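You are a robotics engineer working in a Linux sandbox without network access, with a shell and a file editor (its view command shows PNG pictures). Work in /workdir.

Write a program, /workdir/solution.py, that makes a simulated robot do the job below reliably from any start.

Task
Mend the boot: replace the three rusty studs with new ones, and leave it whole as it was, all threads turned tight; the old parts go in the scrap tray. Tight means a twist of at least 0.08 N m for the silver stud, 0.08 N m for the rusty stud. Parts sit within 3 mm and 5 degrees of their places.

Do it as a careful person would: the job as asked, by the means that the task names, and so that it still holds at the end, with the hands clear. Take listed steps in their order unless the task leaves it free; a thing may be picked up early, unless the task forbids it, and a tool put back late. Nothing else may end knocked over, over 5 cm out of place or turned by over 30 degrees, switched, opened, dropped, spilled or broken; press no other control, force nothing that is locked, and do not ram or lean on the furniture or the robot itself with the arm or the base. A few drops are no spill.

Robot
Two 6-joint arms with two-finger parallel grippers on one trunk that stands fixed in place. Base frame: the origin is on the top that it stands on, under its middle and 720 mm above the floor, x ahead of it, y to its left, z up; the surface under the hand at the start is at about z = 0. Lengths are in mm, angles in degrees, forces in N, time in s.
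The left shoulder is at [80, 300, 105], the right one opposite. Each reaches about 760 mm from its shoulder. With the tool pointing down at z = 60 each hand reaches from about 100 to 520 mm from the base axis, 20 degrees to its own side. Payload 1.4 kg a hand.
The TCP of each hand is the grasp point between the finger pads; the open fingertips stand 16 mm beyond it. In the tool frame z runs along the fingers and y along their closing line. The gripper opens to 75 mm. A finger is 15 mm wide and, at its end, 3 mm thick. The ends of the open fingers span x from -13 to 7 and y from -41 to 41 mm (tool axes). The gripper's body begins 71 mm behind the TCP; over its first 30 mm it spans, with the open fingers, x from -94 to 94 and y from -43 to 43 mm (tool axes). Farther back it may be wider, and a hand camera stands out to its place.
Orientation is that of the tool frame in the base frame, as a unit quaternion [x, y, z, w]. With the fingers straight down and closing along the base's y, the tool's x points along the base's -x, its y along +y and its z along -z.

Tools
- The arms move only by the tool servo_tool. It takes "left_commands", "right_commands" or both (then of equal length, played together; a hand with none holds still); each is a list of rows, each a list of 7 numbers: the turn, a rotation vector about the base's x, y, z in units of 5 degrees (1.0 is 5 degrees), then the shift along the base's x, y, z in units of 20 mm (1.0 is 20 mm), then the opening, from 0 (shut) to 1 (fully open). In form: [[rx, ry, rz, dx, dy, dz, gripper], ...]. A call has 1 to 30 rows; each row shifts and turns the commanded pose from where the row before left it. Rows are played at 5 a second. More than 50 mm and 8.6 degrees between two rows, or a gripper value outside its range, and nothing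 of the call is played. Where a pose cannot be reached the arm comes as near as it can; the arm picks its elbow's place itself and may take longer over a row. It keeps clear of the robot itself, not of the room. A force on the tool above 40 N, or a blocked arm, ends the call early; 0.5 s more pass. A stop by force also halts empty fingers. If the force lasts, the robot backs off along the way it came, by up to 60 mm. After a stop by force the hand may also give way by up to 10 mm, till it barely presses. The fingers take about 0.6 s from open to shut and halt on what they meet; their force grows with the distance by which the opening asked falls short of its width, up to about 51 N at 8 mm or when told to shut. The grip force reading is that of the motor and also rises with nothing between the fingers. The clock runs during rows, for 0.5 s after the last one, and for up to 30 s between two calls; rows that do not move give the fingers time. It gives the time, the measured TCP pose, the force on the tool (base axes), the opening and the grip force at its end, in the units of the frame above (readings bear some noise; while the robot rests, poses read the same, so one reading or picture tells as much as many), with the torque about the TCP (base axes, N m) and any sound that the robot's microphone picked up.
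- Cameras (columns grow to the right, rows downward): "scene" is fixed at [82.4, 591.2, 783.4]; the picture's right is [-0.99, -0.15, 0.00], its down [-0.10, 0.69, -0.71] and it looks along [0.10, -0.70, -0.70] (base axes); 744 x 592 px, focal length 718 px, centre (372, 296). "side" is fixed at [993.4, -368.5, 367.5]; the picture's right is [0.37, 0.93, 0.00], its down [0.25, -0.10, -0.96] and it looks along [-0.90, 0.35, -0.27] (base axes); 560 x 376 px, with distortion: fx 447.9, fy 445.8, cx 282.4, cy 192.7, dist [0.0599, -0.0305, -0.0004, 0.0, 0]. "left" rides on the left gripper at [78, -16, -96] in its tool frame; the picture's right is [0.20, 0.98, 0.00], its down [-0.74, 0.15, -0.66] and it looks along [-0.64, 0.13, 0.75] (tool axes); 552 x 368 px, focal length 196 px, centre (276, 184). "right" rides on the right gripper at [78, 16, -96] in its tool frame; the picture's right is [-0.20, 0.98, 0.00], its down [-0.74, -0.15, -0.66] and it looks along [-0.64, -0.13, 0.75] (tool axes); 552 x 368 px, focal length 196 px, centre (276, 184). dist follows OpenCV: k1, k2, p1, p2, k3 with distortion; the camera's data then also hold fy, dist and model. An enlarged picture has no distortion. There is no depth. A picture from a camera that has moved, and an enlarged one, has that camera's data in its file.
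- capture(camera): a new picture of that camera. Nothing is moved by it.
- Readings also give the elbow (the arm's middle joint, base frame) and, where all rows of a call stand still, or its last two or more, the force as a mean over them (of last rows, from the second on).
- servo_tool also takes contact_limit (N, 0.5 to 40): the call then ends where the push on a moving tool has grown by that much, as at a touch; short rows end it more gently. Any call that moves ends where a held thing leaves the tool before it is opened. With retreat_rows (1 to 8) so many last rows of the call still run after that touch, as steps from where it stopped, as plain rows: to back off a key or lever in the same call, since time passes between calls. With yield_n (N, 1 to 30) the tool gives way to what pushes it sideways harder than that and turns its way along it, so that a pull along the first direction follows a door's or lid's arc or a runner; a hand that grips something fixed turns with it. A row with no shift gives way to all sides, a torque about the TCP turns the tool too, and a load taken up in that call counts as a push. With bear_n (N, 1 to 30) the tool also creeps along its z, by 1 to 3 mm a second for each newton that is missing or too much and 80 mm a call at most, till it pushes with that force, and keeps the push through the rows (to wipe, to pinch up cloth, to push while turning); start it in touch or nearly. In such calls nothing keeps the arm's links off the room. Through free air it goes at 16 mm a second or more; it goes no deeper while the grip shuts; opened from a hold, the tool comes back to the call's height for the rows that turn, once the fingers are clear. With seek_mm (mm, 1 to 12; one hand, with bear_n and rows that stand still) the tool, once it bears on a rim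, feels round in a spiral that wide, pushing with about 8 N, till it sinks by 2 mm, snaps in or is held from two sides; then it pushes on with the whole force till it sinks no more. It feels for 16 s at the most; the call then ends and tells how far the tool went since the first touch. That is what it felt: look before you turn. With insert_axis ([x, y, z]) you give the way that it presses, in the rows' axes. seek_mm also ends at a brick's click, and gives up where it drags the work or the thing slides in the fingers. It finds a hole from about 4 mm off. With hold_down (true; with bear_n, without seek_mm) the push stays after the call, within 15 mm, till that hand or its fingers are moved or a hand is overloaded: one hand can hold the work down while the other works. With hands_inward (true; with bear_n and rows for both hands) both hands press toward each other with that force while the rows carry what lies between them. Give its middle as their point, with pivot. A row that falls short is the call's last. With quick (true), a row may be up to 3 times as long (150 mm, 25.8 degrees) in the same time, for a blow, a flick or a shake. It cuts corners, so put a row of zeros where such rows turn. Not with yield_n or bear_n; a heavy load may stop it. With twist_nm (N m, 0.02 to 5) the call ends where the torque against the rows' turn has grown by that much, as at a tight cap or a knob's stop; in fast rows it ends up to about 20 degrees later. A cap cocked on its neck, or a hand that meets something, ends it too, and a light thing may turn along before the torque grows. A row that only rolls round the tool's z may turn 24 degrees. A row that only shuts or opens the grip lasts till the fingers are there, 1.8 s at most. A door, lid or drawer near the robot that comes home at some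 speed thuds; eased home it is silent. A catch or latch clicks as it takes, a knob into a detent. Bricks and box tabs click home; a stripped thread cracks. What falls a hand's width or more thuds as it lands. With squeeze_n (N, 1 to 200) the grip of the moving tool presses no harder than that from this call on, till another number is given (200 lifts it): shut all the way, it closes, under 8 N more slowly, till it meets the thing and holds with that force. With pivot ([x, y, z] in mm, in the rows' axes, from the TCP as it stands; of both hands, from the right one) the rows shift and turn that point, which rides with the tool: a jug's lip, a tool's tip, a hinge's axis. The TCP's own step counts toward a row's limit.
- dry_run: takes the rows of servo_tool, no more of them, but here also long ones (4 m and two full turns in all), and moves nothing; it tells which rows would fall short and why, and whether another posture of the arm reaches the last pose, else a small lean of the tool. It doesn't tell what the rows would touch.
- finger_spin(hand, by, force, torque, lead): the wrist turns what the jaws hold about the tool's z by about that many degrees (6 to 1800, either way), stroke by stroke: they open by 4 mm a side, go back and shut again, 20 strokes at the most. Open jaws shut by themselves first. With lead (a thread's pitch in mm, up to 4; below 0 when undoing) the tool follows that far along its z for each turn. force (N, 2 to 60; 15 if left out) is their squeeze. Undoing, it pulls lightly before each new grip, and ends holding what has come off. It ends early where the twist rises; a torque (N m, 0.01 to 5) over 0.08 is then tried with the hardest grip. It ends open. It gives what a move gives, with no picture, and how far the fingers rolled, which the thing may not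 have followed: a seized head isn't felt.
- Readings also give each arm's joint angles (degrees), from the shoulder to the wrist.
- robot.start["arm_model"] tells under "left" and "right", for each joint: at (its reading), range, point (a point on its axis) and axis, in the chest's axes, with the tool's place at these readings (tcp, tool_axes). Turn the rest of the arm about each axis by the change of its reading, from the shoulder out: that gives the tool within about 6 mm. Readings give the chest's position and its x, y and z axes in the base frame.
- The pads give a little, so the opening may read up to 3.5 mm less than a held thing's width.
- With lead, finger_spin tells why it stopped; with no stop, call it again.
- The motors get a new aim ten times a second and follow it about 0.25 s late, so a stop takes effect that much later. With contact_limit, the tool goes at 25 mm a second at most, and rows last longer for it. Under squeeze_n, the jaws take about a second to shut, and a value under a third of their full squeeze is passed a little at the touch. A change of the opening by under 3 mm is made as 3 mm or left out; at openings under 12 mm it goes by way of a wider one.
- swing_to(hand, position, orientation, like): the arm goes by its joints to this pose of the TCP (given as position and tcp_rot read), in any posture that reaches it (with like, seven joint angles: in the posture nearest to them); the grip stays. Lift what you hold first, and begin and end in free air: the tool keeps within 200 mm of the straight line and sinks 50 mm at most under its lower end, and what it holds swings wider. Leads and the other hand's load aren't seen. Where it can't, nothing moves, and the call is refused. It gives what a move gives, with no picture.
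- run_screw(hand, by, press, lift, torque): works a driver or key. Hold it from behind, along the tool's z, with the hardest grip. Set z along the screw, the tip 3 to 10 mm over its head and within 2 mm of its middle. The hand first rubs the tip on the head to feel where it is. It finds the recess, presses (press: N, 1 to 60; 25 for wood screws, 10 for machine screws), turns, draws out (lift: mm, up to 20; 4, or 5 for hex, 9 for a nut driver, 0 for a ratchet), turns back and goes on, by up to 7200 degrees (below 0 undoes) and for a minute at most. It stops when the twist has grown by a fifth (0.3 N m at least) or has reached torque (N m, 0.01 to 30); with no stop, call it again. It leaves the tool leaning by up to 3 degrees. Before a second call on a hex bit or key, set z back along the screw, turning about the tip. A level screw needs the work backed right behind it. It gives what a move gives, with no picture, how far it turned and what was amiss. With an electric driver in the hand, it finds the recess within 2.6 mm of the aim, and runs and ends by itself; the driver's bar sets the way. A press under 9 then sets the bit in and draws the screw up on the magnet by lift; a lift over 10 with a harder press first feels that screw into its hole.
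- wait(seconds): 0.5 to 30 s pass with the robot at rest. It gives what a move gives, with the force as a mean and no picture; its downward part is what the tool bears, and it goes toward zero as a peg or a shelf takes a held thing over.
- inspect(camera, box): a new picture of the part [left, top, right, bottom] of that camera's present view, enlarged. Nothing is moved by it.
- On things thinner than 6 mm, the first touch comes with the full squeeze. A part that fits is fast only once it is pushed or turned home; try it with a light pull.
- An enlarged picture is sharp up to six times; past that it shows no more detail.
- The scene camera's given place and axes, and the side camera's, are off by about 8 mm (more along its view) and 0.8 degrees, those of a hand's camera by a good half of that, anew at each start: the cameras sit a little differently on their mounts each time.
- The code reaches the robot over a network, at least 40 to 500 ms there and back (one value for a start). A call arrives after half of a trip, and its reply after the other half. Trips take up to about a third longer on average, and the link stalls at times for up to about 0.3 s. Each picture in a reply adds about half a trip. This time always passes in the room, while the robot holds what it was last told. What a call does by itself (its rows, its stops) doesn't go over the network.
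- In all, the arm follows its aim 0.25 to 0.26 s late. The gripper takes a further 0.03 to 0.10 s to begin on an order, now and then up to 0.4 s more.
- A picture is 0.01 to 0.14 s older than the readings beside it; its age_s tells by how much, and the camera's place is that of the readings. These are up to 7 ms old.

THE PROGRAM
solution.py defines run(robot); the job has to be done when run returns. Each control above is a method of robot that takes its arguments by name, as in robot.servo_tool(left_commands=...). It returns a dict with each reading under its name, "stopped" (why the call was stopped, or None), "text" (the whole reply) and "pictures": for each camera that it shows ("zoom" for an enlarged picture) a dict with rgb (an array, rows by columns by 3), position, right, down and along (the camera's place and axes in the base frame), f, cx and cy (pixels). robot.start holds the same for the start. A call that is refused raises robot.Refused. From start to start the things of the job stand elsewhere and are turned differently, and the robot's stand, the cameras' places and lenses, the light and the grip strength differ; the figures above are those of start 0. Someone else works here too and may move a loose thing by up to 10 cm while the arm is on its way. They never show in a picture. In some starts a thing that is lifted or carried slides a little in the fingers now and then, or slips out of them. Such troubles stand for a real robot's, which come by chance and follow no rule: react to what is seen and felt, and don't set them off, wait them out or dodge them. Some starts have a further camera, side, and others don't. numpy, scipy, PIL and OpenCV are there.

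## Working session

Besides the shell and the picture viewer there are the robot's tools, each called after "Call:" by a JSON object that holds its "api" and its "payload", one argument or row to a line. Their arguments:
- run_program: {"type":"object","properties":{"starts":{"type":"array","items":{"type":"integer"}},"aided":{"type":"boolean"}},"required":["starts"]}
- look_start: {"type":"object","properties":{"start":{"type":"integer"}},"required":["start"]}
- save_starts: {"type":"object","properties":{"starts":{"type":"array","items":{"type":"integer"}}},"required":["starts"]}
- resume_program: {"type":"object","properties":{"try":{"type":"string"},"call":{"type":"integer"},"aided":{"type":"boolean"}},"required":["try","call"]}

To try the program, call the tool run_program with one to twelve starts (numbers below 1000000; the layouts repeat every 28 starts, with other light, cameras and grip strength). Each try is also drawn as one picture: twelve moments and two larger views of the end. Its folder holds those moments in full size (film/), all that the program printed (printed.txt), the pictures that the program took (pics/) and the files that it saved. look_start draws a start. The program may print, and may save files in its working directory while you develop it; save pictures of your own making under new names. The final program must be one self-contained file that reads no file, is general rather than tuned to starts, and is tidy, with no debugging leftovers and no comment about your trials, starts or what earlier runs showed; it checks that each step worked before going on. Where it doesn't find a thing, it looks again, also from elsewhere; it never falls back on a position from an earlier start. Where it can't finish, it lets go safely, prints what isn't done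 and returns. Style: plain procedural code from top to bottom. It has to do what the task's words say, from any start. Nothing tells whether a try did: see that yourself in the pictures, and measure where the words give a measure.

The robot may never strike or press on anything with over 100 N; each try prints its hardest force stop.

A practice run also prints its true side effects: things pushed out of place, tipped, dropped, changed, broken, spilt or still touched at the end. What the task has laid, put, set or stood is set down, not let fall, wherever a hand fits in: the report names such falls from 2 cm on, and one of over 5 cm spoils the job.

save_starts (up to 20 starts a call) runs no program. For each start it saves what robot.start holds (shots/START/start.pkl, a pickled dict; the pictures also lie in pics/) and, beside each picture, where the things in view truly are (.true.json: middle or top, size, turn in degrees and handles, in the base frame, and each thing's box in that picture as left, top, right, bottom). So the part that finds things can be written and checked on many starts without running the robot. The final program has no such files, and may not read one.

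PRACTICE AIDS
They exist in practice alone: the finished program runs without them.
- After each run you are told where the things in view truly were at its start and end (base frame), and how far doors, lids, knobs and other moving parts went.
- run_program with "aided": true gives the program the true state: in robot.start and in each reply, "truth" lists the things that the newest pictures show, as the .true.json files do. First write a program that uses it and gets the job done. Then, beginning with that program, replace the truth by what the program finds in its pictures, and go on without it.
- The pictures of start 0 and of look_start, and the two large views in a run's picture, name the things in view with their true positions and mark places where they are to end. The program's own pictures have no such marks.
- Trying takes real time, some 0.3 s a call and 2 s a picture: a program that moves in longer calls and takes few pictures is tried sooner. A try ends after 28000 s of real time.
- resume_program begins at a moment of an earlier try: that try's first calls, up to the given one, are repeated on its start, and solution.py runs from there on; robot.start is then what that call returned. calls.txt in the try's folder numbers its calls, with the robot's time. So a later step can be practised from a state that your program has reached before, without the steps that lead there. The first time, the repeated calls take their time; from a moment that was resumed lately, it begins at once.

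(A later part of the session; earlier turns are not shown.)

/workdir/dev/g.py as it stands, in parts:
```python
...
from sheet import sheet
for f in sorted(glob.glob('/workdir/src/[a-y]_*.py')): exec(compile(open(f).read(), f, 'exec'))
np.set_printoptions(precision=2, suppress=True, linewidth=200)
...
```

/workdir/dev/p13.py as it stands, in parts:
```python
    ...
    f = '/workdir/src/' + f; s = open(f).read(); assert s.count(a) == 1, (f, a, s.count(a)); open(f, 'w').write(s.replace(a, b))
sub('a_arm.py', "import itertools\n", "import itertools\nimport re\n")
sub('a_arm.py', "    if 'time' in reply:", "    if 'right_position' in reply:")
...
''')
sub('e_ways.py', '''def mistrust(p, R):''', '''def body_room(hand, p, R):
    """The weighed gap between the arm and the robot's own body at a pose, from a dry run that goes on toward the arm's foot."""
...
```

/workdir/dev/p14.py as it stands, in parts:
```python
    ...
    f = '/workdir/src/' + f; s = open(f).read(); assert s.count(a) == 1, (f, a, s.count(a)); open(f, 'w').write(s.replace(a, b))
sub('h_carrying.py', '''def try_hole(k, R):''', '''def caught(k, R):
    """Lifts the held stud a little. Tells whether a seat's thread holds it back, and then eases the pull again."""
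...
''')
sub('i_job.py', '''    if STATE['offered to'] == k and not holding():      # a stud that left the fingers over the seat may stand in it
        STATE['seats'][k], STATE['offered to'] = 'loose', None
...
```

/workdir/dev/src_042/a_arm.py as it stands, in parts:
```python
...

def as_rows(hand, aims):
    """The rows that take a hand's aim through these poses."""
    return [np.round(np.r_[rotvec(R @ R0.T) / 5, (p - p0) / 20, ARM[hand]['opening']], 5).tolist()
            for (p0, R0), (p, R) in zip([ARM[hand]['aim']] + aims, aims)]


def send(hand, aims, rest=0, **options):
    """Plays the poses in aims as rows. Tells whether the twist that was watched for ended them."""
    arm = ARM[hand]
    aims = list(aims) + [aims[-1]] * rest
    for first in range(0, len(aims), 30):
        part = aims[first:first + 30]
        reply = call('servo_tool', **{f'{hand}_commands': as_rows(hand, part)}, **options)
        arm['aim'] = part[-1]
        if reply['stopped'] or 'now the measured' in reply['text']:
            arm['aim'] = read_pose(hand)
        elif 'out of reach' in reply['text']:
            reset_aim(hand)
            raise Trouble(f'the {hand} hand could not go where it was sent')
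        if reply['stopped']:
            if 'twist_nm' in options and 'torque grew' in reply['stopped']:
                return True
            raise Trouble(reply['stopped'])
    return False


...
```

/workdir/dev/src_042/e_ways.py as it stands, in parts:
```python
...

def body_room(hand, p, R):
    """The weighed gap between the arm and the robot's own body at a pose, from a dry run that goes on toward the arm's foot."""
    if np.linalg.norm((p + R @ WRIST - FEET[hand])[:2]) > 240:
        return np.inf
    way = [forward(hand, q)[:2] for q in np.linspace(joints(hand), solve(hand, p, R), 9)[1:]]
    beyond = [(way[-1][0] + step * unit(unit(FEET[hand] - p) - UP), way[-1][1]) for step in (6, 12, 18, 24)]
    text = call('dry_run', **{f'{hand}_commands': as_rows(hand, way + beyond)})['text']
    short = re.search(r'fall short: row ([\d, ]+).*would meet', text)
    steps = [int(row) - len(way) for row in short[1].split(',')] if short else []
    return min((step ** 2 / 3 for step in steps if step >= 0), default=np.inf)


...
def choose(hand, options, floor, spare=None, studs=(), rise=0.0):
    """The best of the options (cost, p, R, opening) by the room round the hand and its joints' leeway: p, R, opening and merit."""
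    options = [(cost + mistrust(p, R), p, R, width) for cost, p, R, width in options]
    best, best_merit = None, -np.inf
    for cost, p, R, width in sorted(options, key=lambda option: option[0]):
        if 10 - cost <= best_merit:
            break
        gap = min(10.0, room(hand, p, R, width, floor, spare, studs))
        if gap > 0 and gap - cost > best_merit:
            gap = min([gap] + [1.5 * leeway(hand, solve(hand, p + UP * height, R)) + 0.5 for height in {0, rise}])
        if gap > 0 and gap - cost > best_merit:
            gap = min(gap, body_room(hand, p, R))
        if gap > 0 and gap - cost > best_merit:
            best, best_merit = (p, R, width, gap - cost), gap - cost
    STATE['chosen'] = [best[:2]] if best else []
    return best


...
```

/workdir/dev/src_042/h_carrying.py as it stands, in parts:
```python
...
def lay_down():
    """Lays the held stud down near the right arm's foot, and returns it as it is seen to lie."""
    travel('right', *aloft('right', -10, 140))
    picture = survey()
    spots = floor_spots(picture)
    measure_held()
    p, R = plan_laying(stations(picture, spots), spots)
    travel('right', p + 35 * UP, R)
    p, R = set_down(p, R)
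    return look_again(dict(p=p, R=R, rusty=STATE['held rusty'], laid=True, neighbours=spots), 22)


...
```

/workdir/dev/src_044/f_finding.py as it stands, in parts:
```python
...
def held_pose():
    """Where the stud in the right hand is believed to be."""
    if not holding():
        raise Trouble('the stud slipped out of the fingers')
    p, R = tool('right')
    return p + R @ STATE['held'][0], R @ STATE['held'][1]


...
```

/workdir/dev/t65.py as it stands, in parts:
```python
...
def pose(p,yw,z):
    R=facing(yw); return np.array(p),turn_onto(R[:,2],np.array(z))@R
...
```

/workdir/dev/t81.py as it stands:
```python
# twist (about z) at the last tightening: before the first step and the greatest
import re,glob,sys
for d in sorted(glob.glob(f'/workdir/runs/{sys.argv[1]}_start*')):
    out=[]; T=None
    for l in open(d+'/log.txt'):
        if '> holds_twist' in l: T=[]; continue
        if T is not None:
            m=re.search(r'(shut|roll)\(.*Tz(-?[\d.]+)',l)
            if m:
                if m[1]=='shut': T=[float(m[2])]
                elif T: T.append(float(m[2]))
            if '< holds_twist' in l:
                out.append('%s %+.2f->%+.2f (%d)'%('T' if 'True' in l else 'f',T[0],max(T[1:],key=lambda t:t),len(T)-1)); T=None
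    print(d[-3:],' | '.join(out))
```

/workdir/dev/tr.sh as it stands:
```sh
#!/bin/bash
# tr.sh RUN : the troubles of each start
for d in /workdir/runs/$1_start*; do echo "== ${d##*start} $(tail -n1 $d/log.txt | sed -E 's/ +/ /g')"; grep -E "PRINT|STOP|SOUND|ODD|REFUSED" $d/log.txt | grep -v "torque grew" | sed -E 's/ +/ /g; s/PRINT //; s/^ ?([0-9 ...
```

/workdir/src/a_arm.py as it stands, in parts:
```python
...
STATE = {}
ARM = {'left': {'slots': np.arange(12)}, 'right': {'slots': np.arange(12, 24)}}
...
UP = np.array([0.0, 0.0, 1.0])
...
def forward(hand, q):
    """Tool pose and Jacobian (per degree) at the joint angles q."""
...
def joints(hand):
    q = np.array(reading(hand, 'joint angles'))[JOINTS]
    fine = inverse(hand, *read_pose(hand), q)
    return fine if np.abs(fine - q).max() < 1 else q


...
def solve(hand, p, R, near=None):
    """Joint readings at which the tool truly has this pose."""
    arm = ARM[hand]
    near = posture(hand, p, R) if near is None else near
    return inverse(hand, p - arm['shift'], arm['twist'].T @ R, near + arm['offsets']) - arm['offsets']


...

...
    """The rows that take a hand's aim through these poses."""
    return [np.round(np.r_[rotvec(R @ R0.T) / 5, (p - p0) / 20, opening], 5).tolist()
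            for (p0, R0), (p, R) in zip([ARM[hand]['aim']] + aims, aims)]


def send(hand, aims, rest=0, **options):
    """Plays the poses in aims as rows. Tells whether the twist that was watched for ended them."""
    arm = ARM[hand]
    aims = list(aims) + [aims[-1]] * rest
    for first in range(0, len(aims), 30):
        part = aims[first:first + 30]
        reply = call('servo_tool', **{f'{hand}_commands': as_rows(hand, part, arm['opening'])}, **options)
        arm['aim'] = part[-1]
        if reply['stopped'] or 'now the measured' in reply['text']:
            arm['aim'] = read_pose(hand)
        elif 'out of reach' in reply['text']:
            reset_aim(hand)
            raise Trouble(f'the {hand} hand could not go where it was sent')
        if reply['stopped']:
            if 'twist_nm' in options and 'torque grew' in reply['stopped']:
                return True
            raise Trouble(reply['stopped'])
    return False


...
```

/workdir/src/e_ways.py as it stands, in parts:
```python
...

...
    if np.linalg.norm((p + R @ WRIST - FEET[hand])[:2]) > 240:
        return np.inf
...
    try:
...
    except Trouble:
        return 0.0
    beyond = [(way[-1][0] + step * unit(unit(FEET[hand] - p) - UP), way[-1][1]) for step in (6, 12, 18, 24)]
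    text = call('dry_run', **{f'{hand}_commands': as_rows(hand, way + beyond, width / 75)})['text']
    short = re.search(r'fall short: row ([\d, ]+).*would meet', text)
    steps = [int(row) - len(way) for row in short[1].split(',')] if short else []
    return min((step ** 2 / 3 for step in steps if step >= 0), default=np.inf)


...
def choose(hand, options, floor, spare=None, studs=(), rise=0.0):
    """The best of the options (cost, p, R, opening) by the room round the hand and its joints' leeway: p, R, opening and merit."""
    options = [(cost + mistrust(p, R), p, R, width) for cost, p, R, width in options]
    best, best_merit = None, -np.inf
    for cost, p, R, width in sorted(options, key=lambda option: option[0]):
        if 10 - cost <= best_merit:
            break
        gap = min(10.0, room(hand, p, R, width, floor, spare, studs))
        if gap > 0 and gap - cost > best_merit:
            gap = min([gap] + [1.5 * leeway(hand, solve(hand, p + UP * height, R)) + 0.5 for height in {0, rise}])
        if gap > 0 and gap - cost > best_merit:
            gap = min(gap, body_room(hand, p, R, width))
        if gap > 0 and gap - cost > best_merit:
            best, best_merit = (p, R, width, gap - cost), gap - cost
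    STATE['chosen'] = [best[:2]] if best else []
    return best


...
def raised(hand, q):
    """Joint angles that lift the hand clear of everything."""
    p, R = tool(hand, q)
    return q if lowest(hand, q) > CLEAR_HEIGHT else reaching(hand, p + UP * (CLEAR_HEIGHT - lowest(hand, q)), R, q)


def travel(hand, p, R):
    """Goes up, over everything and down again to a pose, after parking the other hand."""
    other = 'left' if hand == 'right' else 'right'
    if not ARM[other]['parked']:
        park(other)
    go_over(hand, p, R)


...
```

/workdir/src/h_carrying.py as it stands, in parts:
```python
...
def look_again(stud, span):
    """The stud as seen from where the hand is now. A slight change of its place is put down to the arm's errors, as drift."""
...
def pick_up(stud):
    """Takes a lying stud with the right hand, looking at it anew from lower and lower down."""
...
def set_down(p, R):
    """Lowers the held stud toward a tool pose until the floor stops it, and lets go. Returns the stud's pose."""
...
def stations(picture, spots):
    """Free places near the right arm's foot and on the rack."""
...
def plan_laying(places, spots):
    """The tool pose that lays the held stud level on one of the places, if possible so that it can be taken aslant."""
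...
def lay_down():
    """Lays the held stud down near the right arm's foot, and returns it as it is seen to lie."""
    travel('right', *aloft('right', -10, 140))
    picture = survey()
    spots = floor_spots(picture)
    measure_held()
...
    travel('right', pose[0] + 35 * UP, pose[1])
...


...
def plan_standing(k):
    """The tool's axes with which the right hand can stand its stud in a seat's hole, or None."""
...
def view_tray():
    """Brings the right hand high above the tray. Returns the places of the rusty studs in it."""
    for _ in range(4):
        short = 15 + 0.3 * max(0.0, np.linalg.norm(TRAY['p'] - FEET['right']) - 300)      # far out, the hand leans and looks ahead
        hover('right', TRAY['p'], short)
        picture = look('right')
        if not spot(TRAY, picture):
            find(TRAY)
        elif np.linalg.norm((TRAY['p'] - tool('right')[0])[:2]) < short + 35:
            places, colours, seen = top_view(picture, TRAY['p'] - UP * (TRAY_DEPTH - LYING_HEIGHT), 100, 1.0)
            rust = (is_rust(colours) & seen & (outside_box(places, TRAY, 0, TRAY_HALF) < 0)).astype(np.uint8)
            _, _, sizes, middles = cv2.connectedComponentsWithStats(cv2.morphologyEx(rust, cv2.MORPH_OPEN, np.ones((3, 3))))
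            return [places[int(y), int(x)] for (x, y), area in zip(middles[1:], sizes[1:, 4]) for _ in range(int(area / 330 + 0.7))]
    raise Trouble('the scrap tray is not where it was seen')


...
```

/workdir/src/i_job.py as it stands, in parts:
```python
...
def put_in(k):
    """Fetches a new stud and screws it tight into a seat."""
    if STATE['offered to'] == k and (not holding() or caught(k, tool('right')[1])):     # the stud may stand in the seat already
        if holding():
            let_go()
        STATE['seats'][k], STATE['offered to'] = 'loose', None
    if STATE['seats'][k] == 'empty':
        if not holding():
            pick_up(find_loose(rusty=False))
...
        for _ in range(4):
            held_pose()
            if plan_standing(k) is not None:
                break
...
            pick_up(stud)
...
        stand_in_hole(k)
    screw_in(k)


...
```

```bash
cd /workdir; cat > dev/p15.py <<'E'
def sub(f, a, b):
    f = '/workdir/src/' + f; s = open(f).read(); assert s.count(a) == 1, (f, a, s.count(a)); open(f, 'w').write(s.replace(a, b))
sub('a_arm.py', "def as_rows(hand, aims):", "def as_rows(hand, aims, opening):")
sub('a_arm.py', "/ 20, ARM[hand]['opening']], 5)", "/ 20, opening], 5)")
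sub('a_arm.py', "as_rows(hand, part)", "as_rows(hand, part, arm['opening'])")
sub('e_ways.py', '''def body_room(hand, p, R):
    """The weighed gap between the arm and the robot's own body at a pose, from a dry run that goes on toward the arm's foot."""''',
'''def body_room(hand, p, R, width):
    """The weighed gap between the arm and the robot's own body at a pose, from a dry run down to it and on toward the arm's foot."""''')
sub('e_ways.py', '''    way = [forward(hand, q)[:2] for q in np.linspace(joints(hand), solve(hand, p, R), 9)[1:]]
''', '''    goal = solve(hand, p, R)
    try:
        way = [forward(hand, q)[:2] for q in [*np.linspace(raised(hand, joints(hand)), raised(hand, goal), 10), goal]]
    except Trouble:
        return 0.0
''')
sub('e_ways.py', "as_rows(hand, way + beyond)", "as_rows(hand, way + beyond, width / 75)")
sub('e_ways.py', "body_room(hand, p, R))", "body_room(hand, p, R, width))")
sub('h_carrying.py', '''    p, R = plan_laying(stations(picture, spots), spots)
    travel('right', p + 35 * UP, R)
    p, R = set_down(p, R)
    return look_again(dict(p=p, R=R, rusty=STATE['held rusty'], laid=True, neighbours=spots), 22)
''', '''    pose = plan_laying(stations(picture, spots), spots)
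    travel('right', pose[0] + 35 * UP, pose[1])
    p, R = set_down(*pose)
    return look_again(dict(p=p, R=R, rusty=STATE['held rusty'], laid=pose, neighbours=spots), 22)
''')
sub('i_job.py', '''        for _ in range(4):
            held_pose()
            if plan_standing(k) is not None:
                break
            pick_up(lay_down())
''', '''        in_vain = []
        for _ in range(4):
            held_pose()
            if plan_standing(k) is not None:
                break
            STATE['failed'] += in_vain
            stud = lay_down()
            pick_up(stud)
            in_vain = [stud['laid']]
''')
E
python dev/p15.py
sed -i "s/if k not in ('neighbours',))/if k not in ('neighbours', 'laid'))/" dev/z_dev.py; dev/b.sh; cp -r src dev/src_044
awk '$1>=370 && $1<=480' runs/040_start461/log.txt | grep -E "plan_laying|< lay_down|plan_standing" | sed -E 's/ +/ /g; s/plan_laying\(.*\) = /plan_laying = /; s/rusty.*//' | cut -c1-100 | tail -7;  awk '$1>=370 && $1<=480' runs/040_start461/log.txt | grep plan_grip | tail -1 | sed -E 's/ +/ /g; s/plan_grip\(.*\) = /grip = /' | cut -c1-100
```

```text
 434 672 plan_laying = ([230.9,-239.5,21.0], <y-28 z[-0.21,0.11,-0.97]>) 
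 443 684 < lay_down = {p=[228.7,-238.0,11.8] R=<y-208 z[-0.88,0.48,0.04]> 
 455 696 plan_standing(0) = None 
 458 699 plan_laying = ([231.0,-240.2,20.6], <y-40 z[-0.24,0.2,-0.95]>) 
 466 710 < lay_down = {p=[229.7,-238.8,12.4] R=<y-220 z[-0.76,0.65,0.0]> 
 480 728 plan_standing(0) = None 
 480 728 plan_standing(0) = None 
 471 715 grip = ([230.7,-239.3,24.1], <y-41 z[-0.16,0.14,-0.98]>, 31) 
```

Call:
{"api": "run_program", "payload": {
  "starts": [495,490,486,489,493,461],
  "aided": true
}}

```text
start 495: the program ran to its end; ended at 1608 s after 1195 calls; force stops 0; side effects: none; picture: runs/044_start495/film.png
truly, at the start (base frame, mm): football boot middle [131.0, 11.0, 57.0], turned -96.0 degrees; silver stud middle [239.0, -259.0, 17.0], turned -174.0 degrees; silver stud middle [162.0, 107.0, 120.0], turned -96.0 degrees; silver stud middle [99.0, -11.0, 120.0], turned -96.0 degrees; silver stud middle [314.0, -169.0, 9.0], turned 53.0 degrees; silver stud middle [269.0, -155.0, 9.0], turned -65.0 degrees; silver stud middle [149.0, -73.0, 120.0], turned -96.0 degrees; rusty stud middle [120.0, 111.0, 120.0], turned -96.0 degrees; rusty stud middle [159.0, -17.0, 120.0], turned -96.0 degrees; rusty stud middle [97.0, -68.0, 120.0], turned -96.0 degrees; scrap tray top [318.0, -326.0, 12.0], turned -91.0 degrees; black right sandal middle [366.0, 310.0, 40.0], turned 136.0 degrees; scrap tray middle [318.0, -326.0, 19.0], turned -91.0 degrees; stud board middle [278.0, -326.0, 9.0], turned -91.0 degrees; black sandal sole middle [529.0, -332.0, 15.0], turned -99.0 degrees; steel pump dish middle [580.0, 292.0, 95.0], slid to -0.0 (shut 0.0, open 6.0)
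truly, at the end (base frame, mm): football boot middle [131.0, 11.0, 57.0], turned -95.0 degrees; silver stud middle [98.0, -68.0, 120.0], turned -87.0 degrees; silver stud middle [162.0, 107.0, 120.0], turned -95.0 degrees; silver stud middle [99.0, -11.0, 120.0], turned -95.0 degrees; silver stud middle [119.0, 111.0, 120.0], turned -119.0 degrees; silver stud middle [159.0, -17.0, 120.0], turned -103.0 degrees; silver stud middle [150.0, -73.0, 120.0], turned -95.0 degrees; rusty stud middle [316.0, -335.0, 21.0], turned -116.0 degrees; rusty stud middle [307.0, -287.0, 24.0], turned 115.0 degrees; rusty stud middle [354.0, -374.0, 21.0], turned 57.0 degrees; scrap tray top [318.0, -326.0, 12.0], turned -90.0 degrees; stud board middle [278.0, -326.0, 9.0], turned -91.0 degrees; scrap tray middle [318.0, -326.0, 19.0], turned -90.0 degrees; black right sandal middle [366.0, 310.0, 40.0], turned 136.0 degrees; cream brush cup middle [260.0, -520.0, 48.0], turned -90.0 degrees; sponge middle [400.0, -560.0, 16.0]
truly, parts that move: steel pump dish slides from 0 (shut) to 6 (open) mm: -0 at the start, -0 to -0 on the way, -0 at the end
[1195] troubles 0: The boot is mended.

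start 490: the program ran to its end; ended at 1857 s after 1616 calls; force stops 0; side effects: none; picture: runs/044_start490/film.png
truly, at the start (base frame, mm): football boot middle [171.0, 33.0, 57.0], turned -103.0 degrees; silver stud middle [335.0, -344.0, 17.0], turned 147.0 degrees; silver stud middle [214.0, 124.0, 120.0], turned -103.0 degrees; silver stud middle [136.0, 15.0, 120.0], turned -103.0 degrees; silver stud middle [397.0, -139.0, 9.0], turned -92.0 degrees; silver stud middle [279.0, -194.0, 17.0], turned 161.0 degrees; silver stud middle [179.0, -52.0, 120.0], turned -103.0 degrees; rusty stud middle [172.0, 134.0, 120.0], turned -103.0 degrees; rusty stud middle [195.0, 2.0, 120.0], turned -103.0 degrees; rusty stud middle [128.0, -41.0, 120.0], turned -103.0 degrees; scrap tray top [428.0, -305.0, 12.0], turned 99.0 degrees; scrap tray middle [428.0, -305.0, 19.0], turned 99.0 degrees; stud board middle [394.0, -248.0, 9.0], turned -84.0 degrees; black right sandal middle [416.0, 360.0, 40.0], turned 136.0 degrees; pale blue toothbrush middle [415.0, 191.0, 7.0], turned 95.0 degrees; cream brush cup middle [310.0, -470.0, 48.0], turned -90.0 degrees
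truly, at the end (base frame, mm): football boot middle [172.0, 33.0, 57.0], turned -102.0 degrees; silver stud middle [171.0, 133.0, 120.0], turned 67.0 degrees; silver stud middle [213.0, 125.0, 120.0], turned -102.0 degrees; silver stud middle [137.0, 15.0, 120.0], turned -102.0 degrees; silver stud middle [196.0, 3.0, 120.0], turned -104.0 degrees; silver stud middle [130.0, -42.0, 120.0], turned -102.0 degrees; silver stud middle [180.0, -52.0, 120.0], turned -102.0 degrees; rusty stud middle [437.0, -290.0, 21.0], turned -35.0 degrees; rusty stud middle [422.0, -348.0, 24.0], turned 101.0 degrees; rusty stud middle [394.0, -265.0, 21.0], turned 109.0 degrees; scrap tray top [428.0, -305.0, 12.0], turned 99.0 degrees; cream brush cup middle [310.0, -470.0, 48.0], turned -90.0 degrees; stud board middle [394.0, -248.0, 9.0], turned -84.0 degrees; scrap tray middle [428.0, -305.0, 19.0], turned 99.0 degrees; black right sandal middle [416.0, 360.0, 40.0], turned 136.0 degrees; sponge middle [450.0, -510.0, 16.0]
[1616] troubles 3: The boot is mended.

start 486: the program ran to its end; ended at 2412 s after 2737 calls; force stops 0; side effects: none; picture: runs/044_start486/film.png
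truly, at the start (base frame, mm): football boot middle [194.0, 32.0, 57.0], turned -69.0 degrees; silver stud middle [190.0, -395.0, 9.0], turned -66.0 degrees; silver stud middle [179.0, 132.0, 120.0], turned -69.0 degrees; silver stud middle [175.0, -2.0, 120.0], turned -69.0 degrees; silver stud middle [213.0, -152.0, 17.0], turned -88.0 degrees; silver stud middle [310.0, -107.0, 9.0], turned -2.0 degrees; silver stud middle [247.0, -35.0, 120.0], turned -69.0 degrees; rusty stud middle [139.0, 116.0, 120.0], turned -69.0 degrees; rusty stud middle [231.0, 20.0, 120.0], turned -69.0 degrees; rusty stud middle [199.0, -53.0, 120.0], turned -69.0 degrees; scrap tray top [327.0, -253.0, 12.0], turned -95.0 degrees; black right sandal middle [366.0, 360.0, 40.0], turned 136.0 degrees; scrap tray middle [327.0, -253.0, 19.0], turned -95.0 degrees; pale blue toothbrush middle [365.0, 191.0, 7.0], turned 95.0 degrees; black sandal sole middle [503.0, -286.0, 15.0], turned -91.0 degrees; stud board middle [288.0, -250.0, 9.0], turned -95.0 degrees
truly, at the end (base frame, mm): football boot middle [194.0, 32.0, 57.0], turned -69.0 degrees; silver stud middle [199.0, -54.0, 120.0], turned 97.0 degrees; silver stud middle [179.0, 131.0, 120.0], turned -69.0 degrees; silver stud middle [175.0, -2.0, 120.0], turned -69.0 degrees; silver stud middle [231.0, 19.0, 120.0], turned 12.0 degrees; silver stud middle [139.0, 116.0, 120.0], turned -57.0 degrees; silver stud middle [248.0, -35.0, 120.0], turned -69.0 degrees; rusty stud middle [327.0, -241.0, 21.0], turned 178.0 degrees; rusty stud middle [312.0, -290.0, 24.0], turned 130.0 degrees; rusty stud middle [332.0, -271.0, 21.0], turned 26.0 degrees; scrap tray top [329.0, -254.0, 12.0], turned -95.0 degrees; scrap tray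 middle [329.0, -254.0, 19.0], turned -95.0 degrees; stud board middle [289.0, -250.0, 9.0], turned -95.0 degrees; cream brush cup middle [260.0, -470.0, 48.0], turned -90.0 degrees; black right sandal middle [366.0, 360.0, 40.0], turned 136.0 degrees; sponge middle [400.0, -510.0, 16.0]
[2737] troubles 10: The boot is mended.

start 489: the program ran to its end; ended at 1225 s after 928 calls; force stops 0; side effects: none; picture: runs/044_start489/film.png
truly, at the start (base frame, mm): football boot middle [165.0, -2.0, 57.0], turned -78.0 degrees; silver stud middle [245.0, -339.0, 17.0], turned 172.0 degrees; silver stud middle [165.0, 99.0, 120.0], turned -78.0 degrees; silver stud middle [141.0, -32.0, 120.0], turned -78.0 degrees; silver stud middle [444.0, -260.0, 9.0], turned 141.0 degrees; silver stud middle [334.0, -205.0, 9.0], turned -75.0 degrees; silver stud middle [208.0, -76.0, 120.0], turned -78.0 degrees; rusty stud middle [123.0, 90.0, 120.0], turned -78.0 degrees; rusty stud middle [200.0, -19.0, 120.0], turned -78.0 degrees; rusty stud middle [157.0, -87.0, 120.0], turned -78.0 degrees; scrap tray top [370.0, -380.0, 12.0], turned -114.0 degrees; black right sandal middle [416.0, 260.0, 40.0], turned 136.0 degrees; scrap tray middle [370.0, -380.0, 19.0], turned -114.0 degrees; stud board middle [347.0, -372.0, 9.0], turned -114.0 degrees; cotton swab middle [568.0, 389.0, 27.0], turned -74.0 degrees; cotton swab middle [565.0, 396.0, 23.0], turned -99.0 degrees
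truly, at the end (base frame, mm): football boot middle [165.0, -2.0, 57.0], turned -78.0 degrees; silver stud middle [200.0, -20.0, 120.0], turned -125.0 degrees; silver stud middle [166.0, 99.0, 120.0], turned -78.0 degrees; silver stud middle [141.0, -32.0, 120.0], turned -78.0 degrees; silver stud middle [157.0, -87.0, 120.0], turned 132.0 degrees; silver stud middle [124.0, 90.0, 120.0], turned -68.0 degrees; silver stud middle [207.0, -76.0, 120.0], turned -78.0 degrees; rusty stud middle [381.0, -377.0, 21.0], turned 135.0 degrees; rusty stud middle [349.0, -416.0, 24.0], turned 106.0 degrees; rusty stud middle [351.0, -324.0, 21.0], turned 25.0 degrees; scrap tray top [370.0, -380.0, 12.0], turned -114.0 degrees; stud board middle [347.0, -372.0, 9.0], turned -114.0 degrees; scrap tray middle [370.0, -380.0, 19.0], turned -114.0 degrees; black right sandal middle [416.0, 260.0, 40.0], turned 136.0 degrees; cream brush cup middle [310.0, -570.0, 48.0], turned -90.0 degrees; clear swab tub middle [585.0, 392.0, 35.0], turned -90.0 degrees
truly, parts that move: steel pump dish slides from 0 (shut) to 6 (open) mm: -0 at the start, -0 to -0 on the way, -0 at the end
[928] troubles 0: The boot is mended.

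start 493: the program ran to its end; ended at 1838 s after 1182 calls; force stops 0; side effects: none; picture: runs/044_start493/film.png
truly, at the start (base frame, mm): football boot middle [130.0, -30.0, 57.0], turned -82.0 degrees; silver stud middle [200.0, -263.0, 9.0], turned -31.0 degrees; silver stud middle [138.0, 71.0, 120.0], turned -82.0 degrees; silver stud middle [104.0, -58.0, 120.0], turned -82.0 degrees; silver stud middle [358.0, -223.0, 17.0], turned -168.0 degrees; silver stud middle [239.0, -432.0, 9.0], turned -25.0 degrees; silver stud middle [167.0, -107.0, 120.0], turned -82.0 degrees; rusty stud middle [96.0, 65.0, 120.0], turned -82.0 degrees; rusty stud middle [163.0, -50.0, 120.0], turned -82.0 degrees; rusty stud middle [115.0, -114.0, 120.0], turned -82.0 degrees; scrap tray top [370.0, -338.0, 12.0], turned -107.0 degrees; black right sandal middle [416.0, 310.0, 40.0], turned 136.0 degrees; scrap tray middle [370.0, -338.0, 19.0], turned -107.0 degrees; stud board middle [335.0, -305.0, 9.0], turned -90.0 degrees; pale blue toothbrush middle [415.0, 141.0, 7.0], turned 95.0 degrees; black sandal sole middle [573.0, -287.0, 15.0], turned -75.0 degrees
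truly, at the end (base frame, mm): football boot middle [129.0, -29.0, 57.0], turned -81.0 degrees; silver stud middle [116.0, -114.0, 120.0], turned -80.0 degrees; silver stud middle [136.0, 71.0, 120.0], turned -81.0 degrees; silver stud middle [104.0, -58.0, 120.0], turned -81.0 degrees; silver stud middle [163.0, -49.0, 120.0], turned -81.0 degrees; silver stud middle [93.0, 65.0, 120.0], turned 148.0 degrees; silver stud middle [168.0, -106.0, 120.0], turned -81.0 degrees; rusty stud middle [376.0, -355.0, 21.0], turned 143.0 degrees; rusty stud middle [360.0, -314.0, 24.0], turned 52.0 degrees; rusty stud middle [326.0, -364.0, 21.0], turned 7.0 degrees; scrap tray top [370.0, -338.0, 12.0], turned -107.0 degrees; stud board middle [335.0, -305.0, 9.0], turned -90.0 degrees; scrap tray middle [370.0, -338.0, 19.0], turned -107.0 degrees; cream brush cup middle [310.0, -520.0, 48.0], turned -90.0 degrees; black right sandal middle [416.0, 310.0, 40.0], turned 136.0 degrees; sponge middle [450.0, -560.0, 16.0]
[1182] troubles 0: The boot is mended.

start 461: the program ran to its end; ended at 1189 s after 876 calls; force stops 0; side effects: none; picture: runs/044_start461/film.png
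truly, at the start (base frame, mm): football boot middle [165.0, -2.0, 57.0], turned -78.0 degrees; silver stud middle [245.0, -339.0, 17.0], turned 172.0 degrees; silver stud middle [165.0, 99.0, 120.0], turned -78.0 degrees; silver stud middle [141.0, -32.0, 120.0], turned -78.0 degrees; silver stud middle [444.0, -260.0, 9.0], turned 141.0 degrees; silver stud middle [334.0, -205.0, 9.0], turned -75.0 degrees; silver stud middle [208.0, -76.0, 120.0], turned -78.0 degrees; rusty stud middle [123.0, 90.0, 120.0], turned -78.0 degrees; rusty stud middle [200.0, -19.0, 120.0], turned -78.0 degrees; rusty stud middle [157.0, -87.0, 120.0], turned -78.0 degrees; scrap tray top [370.0, -380.0, 12.0], turned -114.0 degrees; black right sandal middle [416.0, 260.0, 40.0], turned 136.0 degrees; scrap tray middle [370.0, -380.0, 19.0], turned -114.0 degrees; stud board middle [347.0, -372.0, 9.0], turned -114.0 degrees; cotton swab middle [568.0, 389.0, 27.0], turned -74.0 degrees; cotton swab middle [565.0, 396.0, 23.0], turned -99.0 degrees
truly, at the end (base frame, mm): football boot middle [165.0, -2.0, 57.0], turned -78.0 degrees; silver stud middle [199.0, -20.0, 120.0], turned -123.0 degrees; silver stud middle [166.0, 99.0, 120.0], turned -78.0 degrees; silver stud middle [141.0, -32.0, 120.0], turned -78.0 degrees; silver stud middle [156.0, -87.0, 120.0], turned 145.0 degrees; silver stud middle [124.0, 91.0, 120.0], turned -127.0 degrees; silver stud middle [207.0, -76.0, 120.0], turned -78.0 degrees; rusty stud middle [386.0, -372.0, 21.0], turned 82.0 degrees; rusty stud middle [342.0, -388.0, 24.0], turned 106.0 degrees; rusty stud middle [357.0, -415.0, 21.0], turned 47.0 degrees; scrap tray top [370.0, -380.0, 12.0], turned -114.0 degrees; stud board middle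 [347.0, -372.0, 9.0], turned -114.0 degrees; scrap tray middle [370.0, -380.0, 19.0], turned -114.0 degrees; cream brush cup middle [310.0, -570.0, 48.0], turned -90.0 degrees; black right sandal middle [416.0, 260.0, 40.0], turned 136.0 degrees; clear swab tub middle [585.0, 392.0, 35.0], turned -90.0 degrees
truly, parts that move: steel pump dish slides from 0 (shut) to 6 (open) mm: -0 at the start, -0 to -0 on the way, -0 at the end
[876] troubles 0: The boot is mended.
```

```bash
cd /workdir && ls && wc -l src/*.py
```

```text
__pycache__
dev
geo.py
mont.py
pics
runs
shots
solution.py
src
start0
tab.py
  296 src/a_arm.py
  198 src/b_edges.py
  104 src/c_models.py
  195 src/d_sight.py
  168 src/e_ways.py
  226 src/f_finding.py
  165 src/g_turning.py
  318 src/h_carrying.py
  125 src/i_job.py
 1795 total
```

```bash
cd /workdir && W=150 dev/tr.sh 044; for s in 486 490; do grep -c "> lay_down" runs/044_start$s/log.txt; done; python dev/t81.py 044 | tail -20
```

```text
== 461  876 1189 END real 1691 cpu 68
876 The boot is mended.
== 486 2737 2412 END real 3427 cpu 342
380 ODD ["right hand out of reach, approached as far as the arm can: row 2 (row 2: the arm would meet the robot's body; short by 4.0 mm and 0.0 degree
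381 put_in: the right hand could not go where it was sent
608 put_in: a stud is not where it was seen
844 put_in: the stud sits badly in the fingers
   also 1030
1467 put_in: a stud is not where it was seen
1774 put_in: the stud sits badly in the fingers
   also 2062 2348
2401 put_in: a stud is not where it was seen
2632 put_in: the stud did not find its hole
2737 The boot is mended.
== 489  928 1225 END real 1740 cpu 62
928 The boot is mended.
== 490 1616 1857 END real 2536 cpu 120
480 put_in: a stud is not where it was seen
636 put_in: the stud sits badly in the fingers
1062 STOP stopped in row 15 (right hand): the held thing left the tool; the commanded pose is now the measured one
1062 SOUND ['heard: thud']
1062 put_in: stopped in row 15 (right hand): the held thing left the tool; the commanded pose is now the measured one
1616 The boot is mended.
== 493 1182 1838 END real 2401 cpu 58
1182 The boot is mended.
== 495 1195 1608 END real 2188 cpu 77
1195 The boot is mended.
32
6
461 T -0.01->+0.35 (5) | T -0.01->+0.32 (6) | T +0.02->+0.37 (3)
486 T -0.04->+0.26 (5) | T +0.10->+0.23 (5) | T +0.12->+0.23 (3)
489 T +0.00->+0.30 (5) | T +0.00->+0.25 (5) | T -0.01->+0.24 (5)
490 T +0.07->+0.26 (4) | T +0.02->+0.30 (4) | T -0.04->+0.24 (5)
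493 T -0.06->+0.21 (4) | T +0.00->+0.22 (3) | T +0.02->+0.28 (4)
495 T -0.01->+0.28 (4) | T +0.00->+0.28 (3) | T -0.04->+0.26 (4)
```

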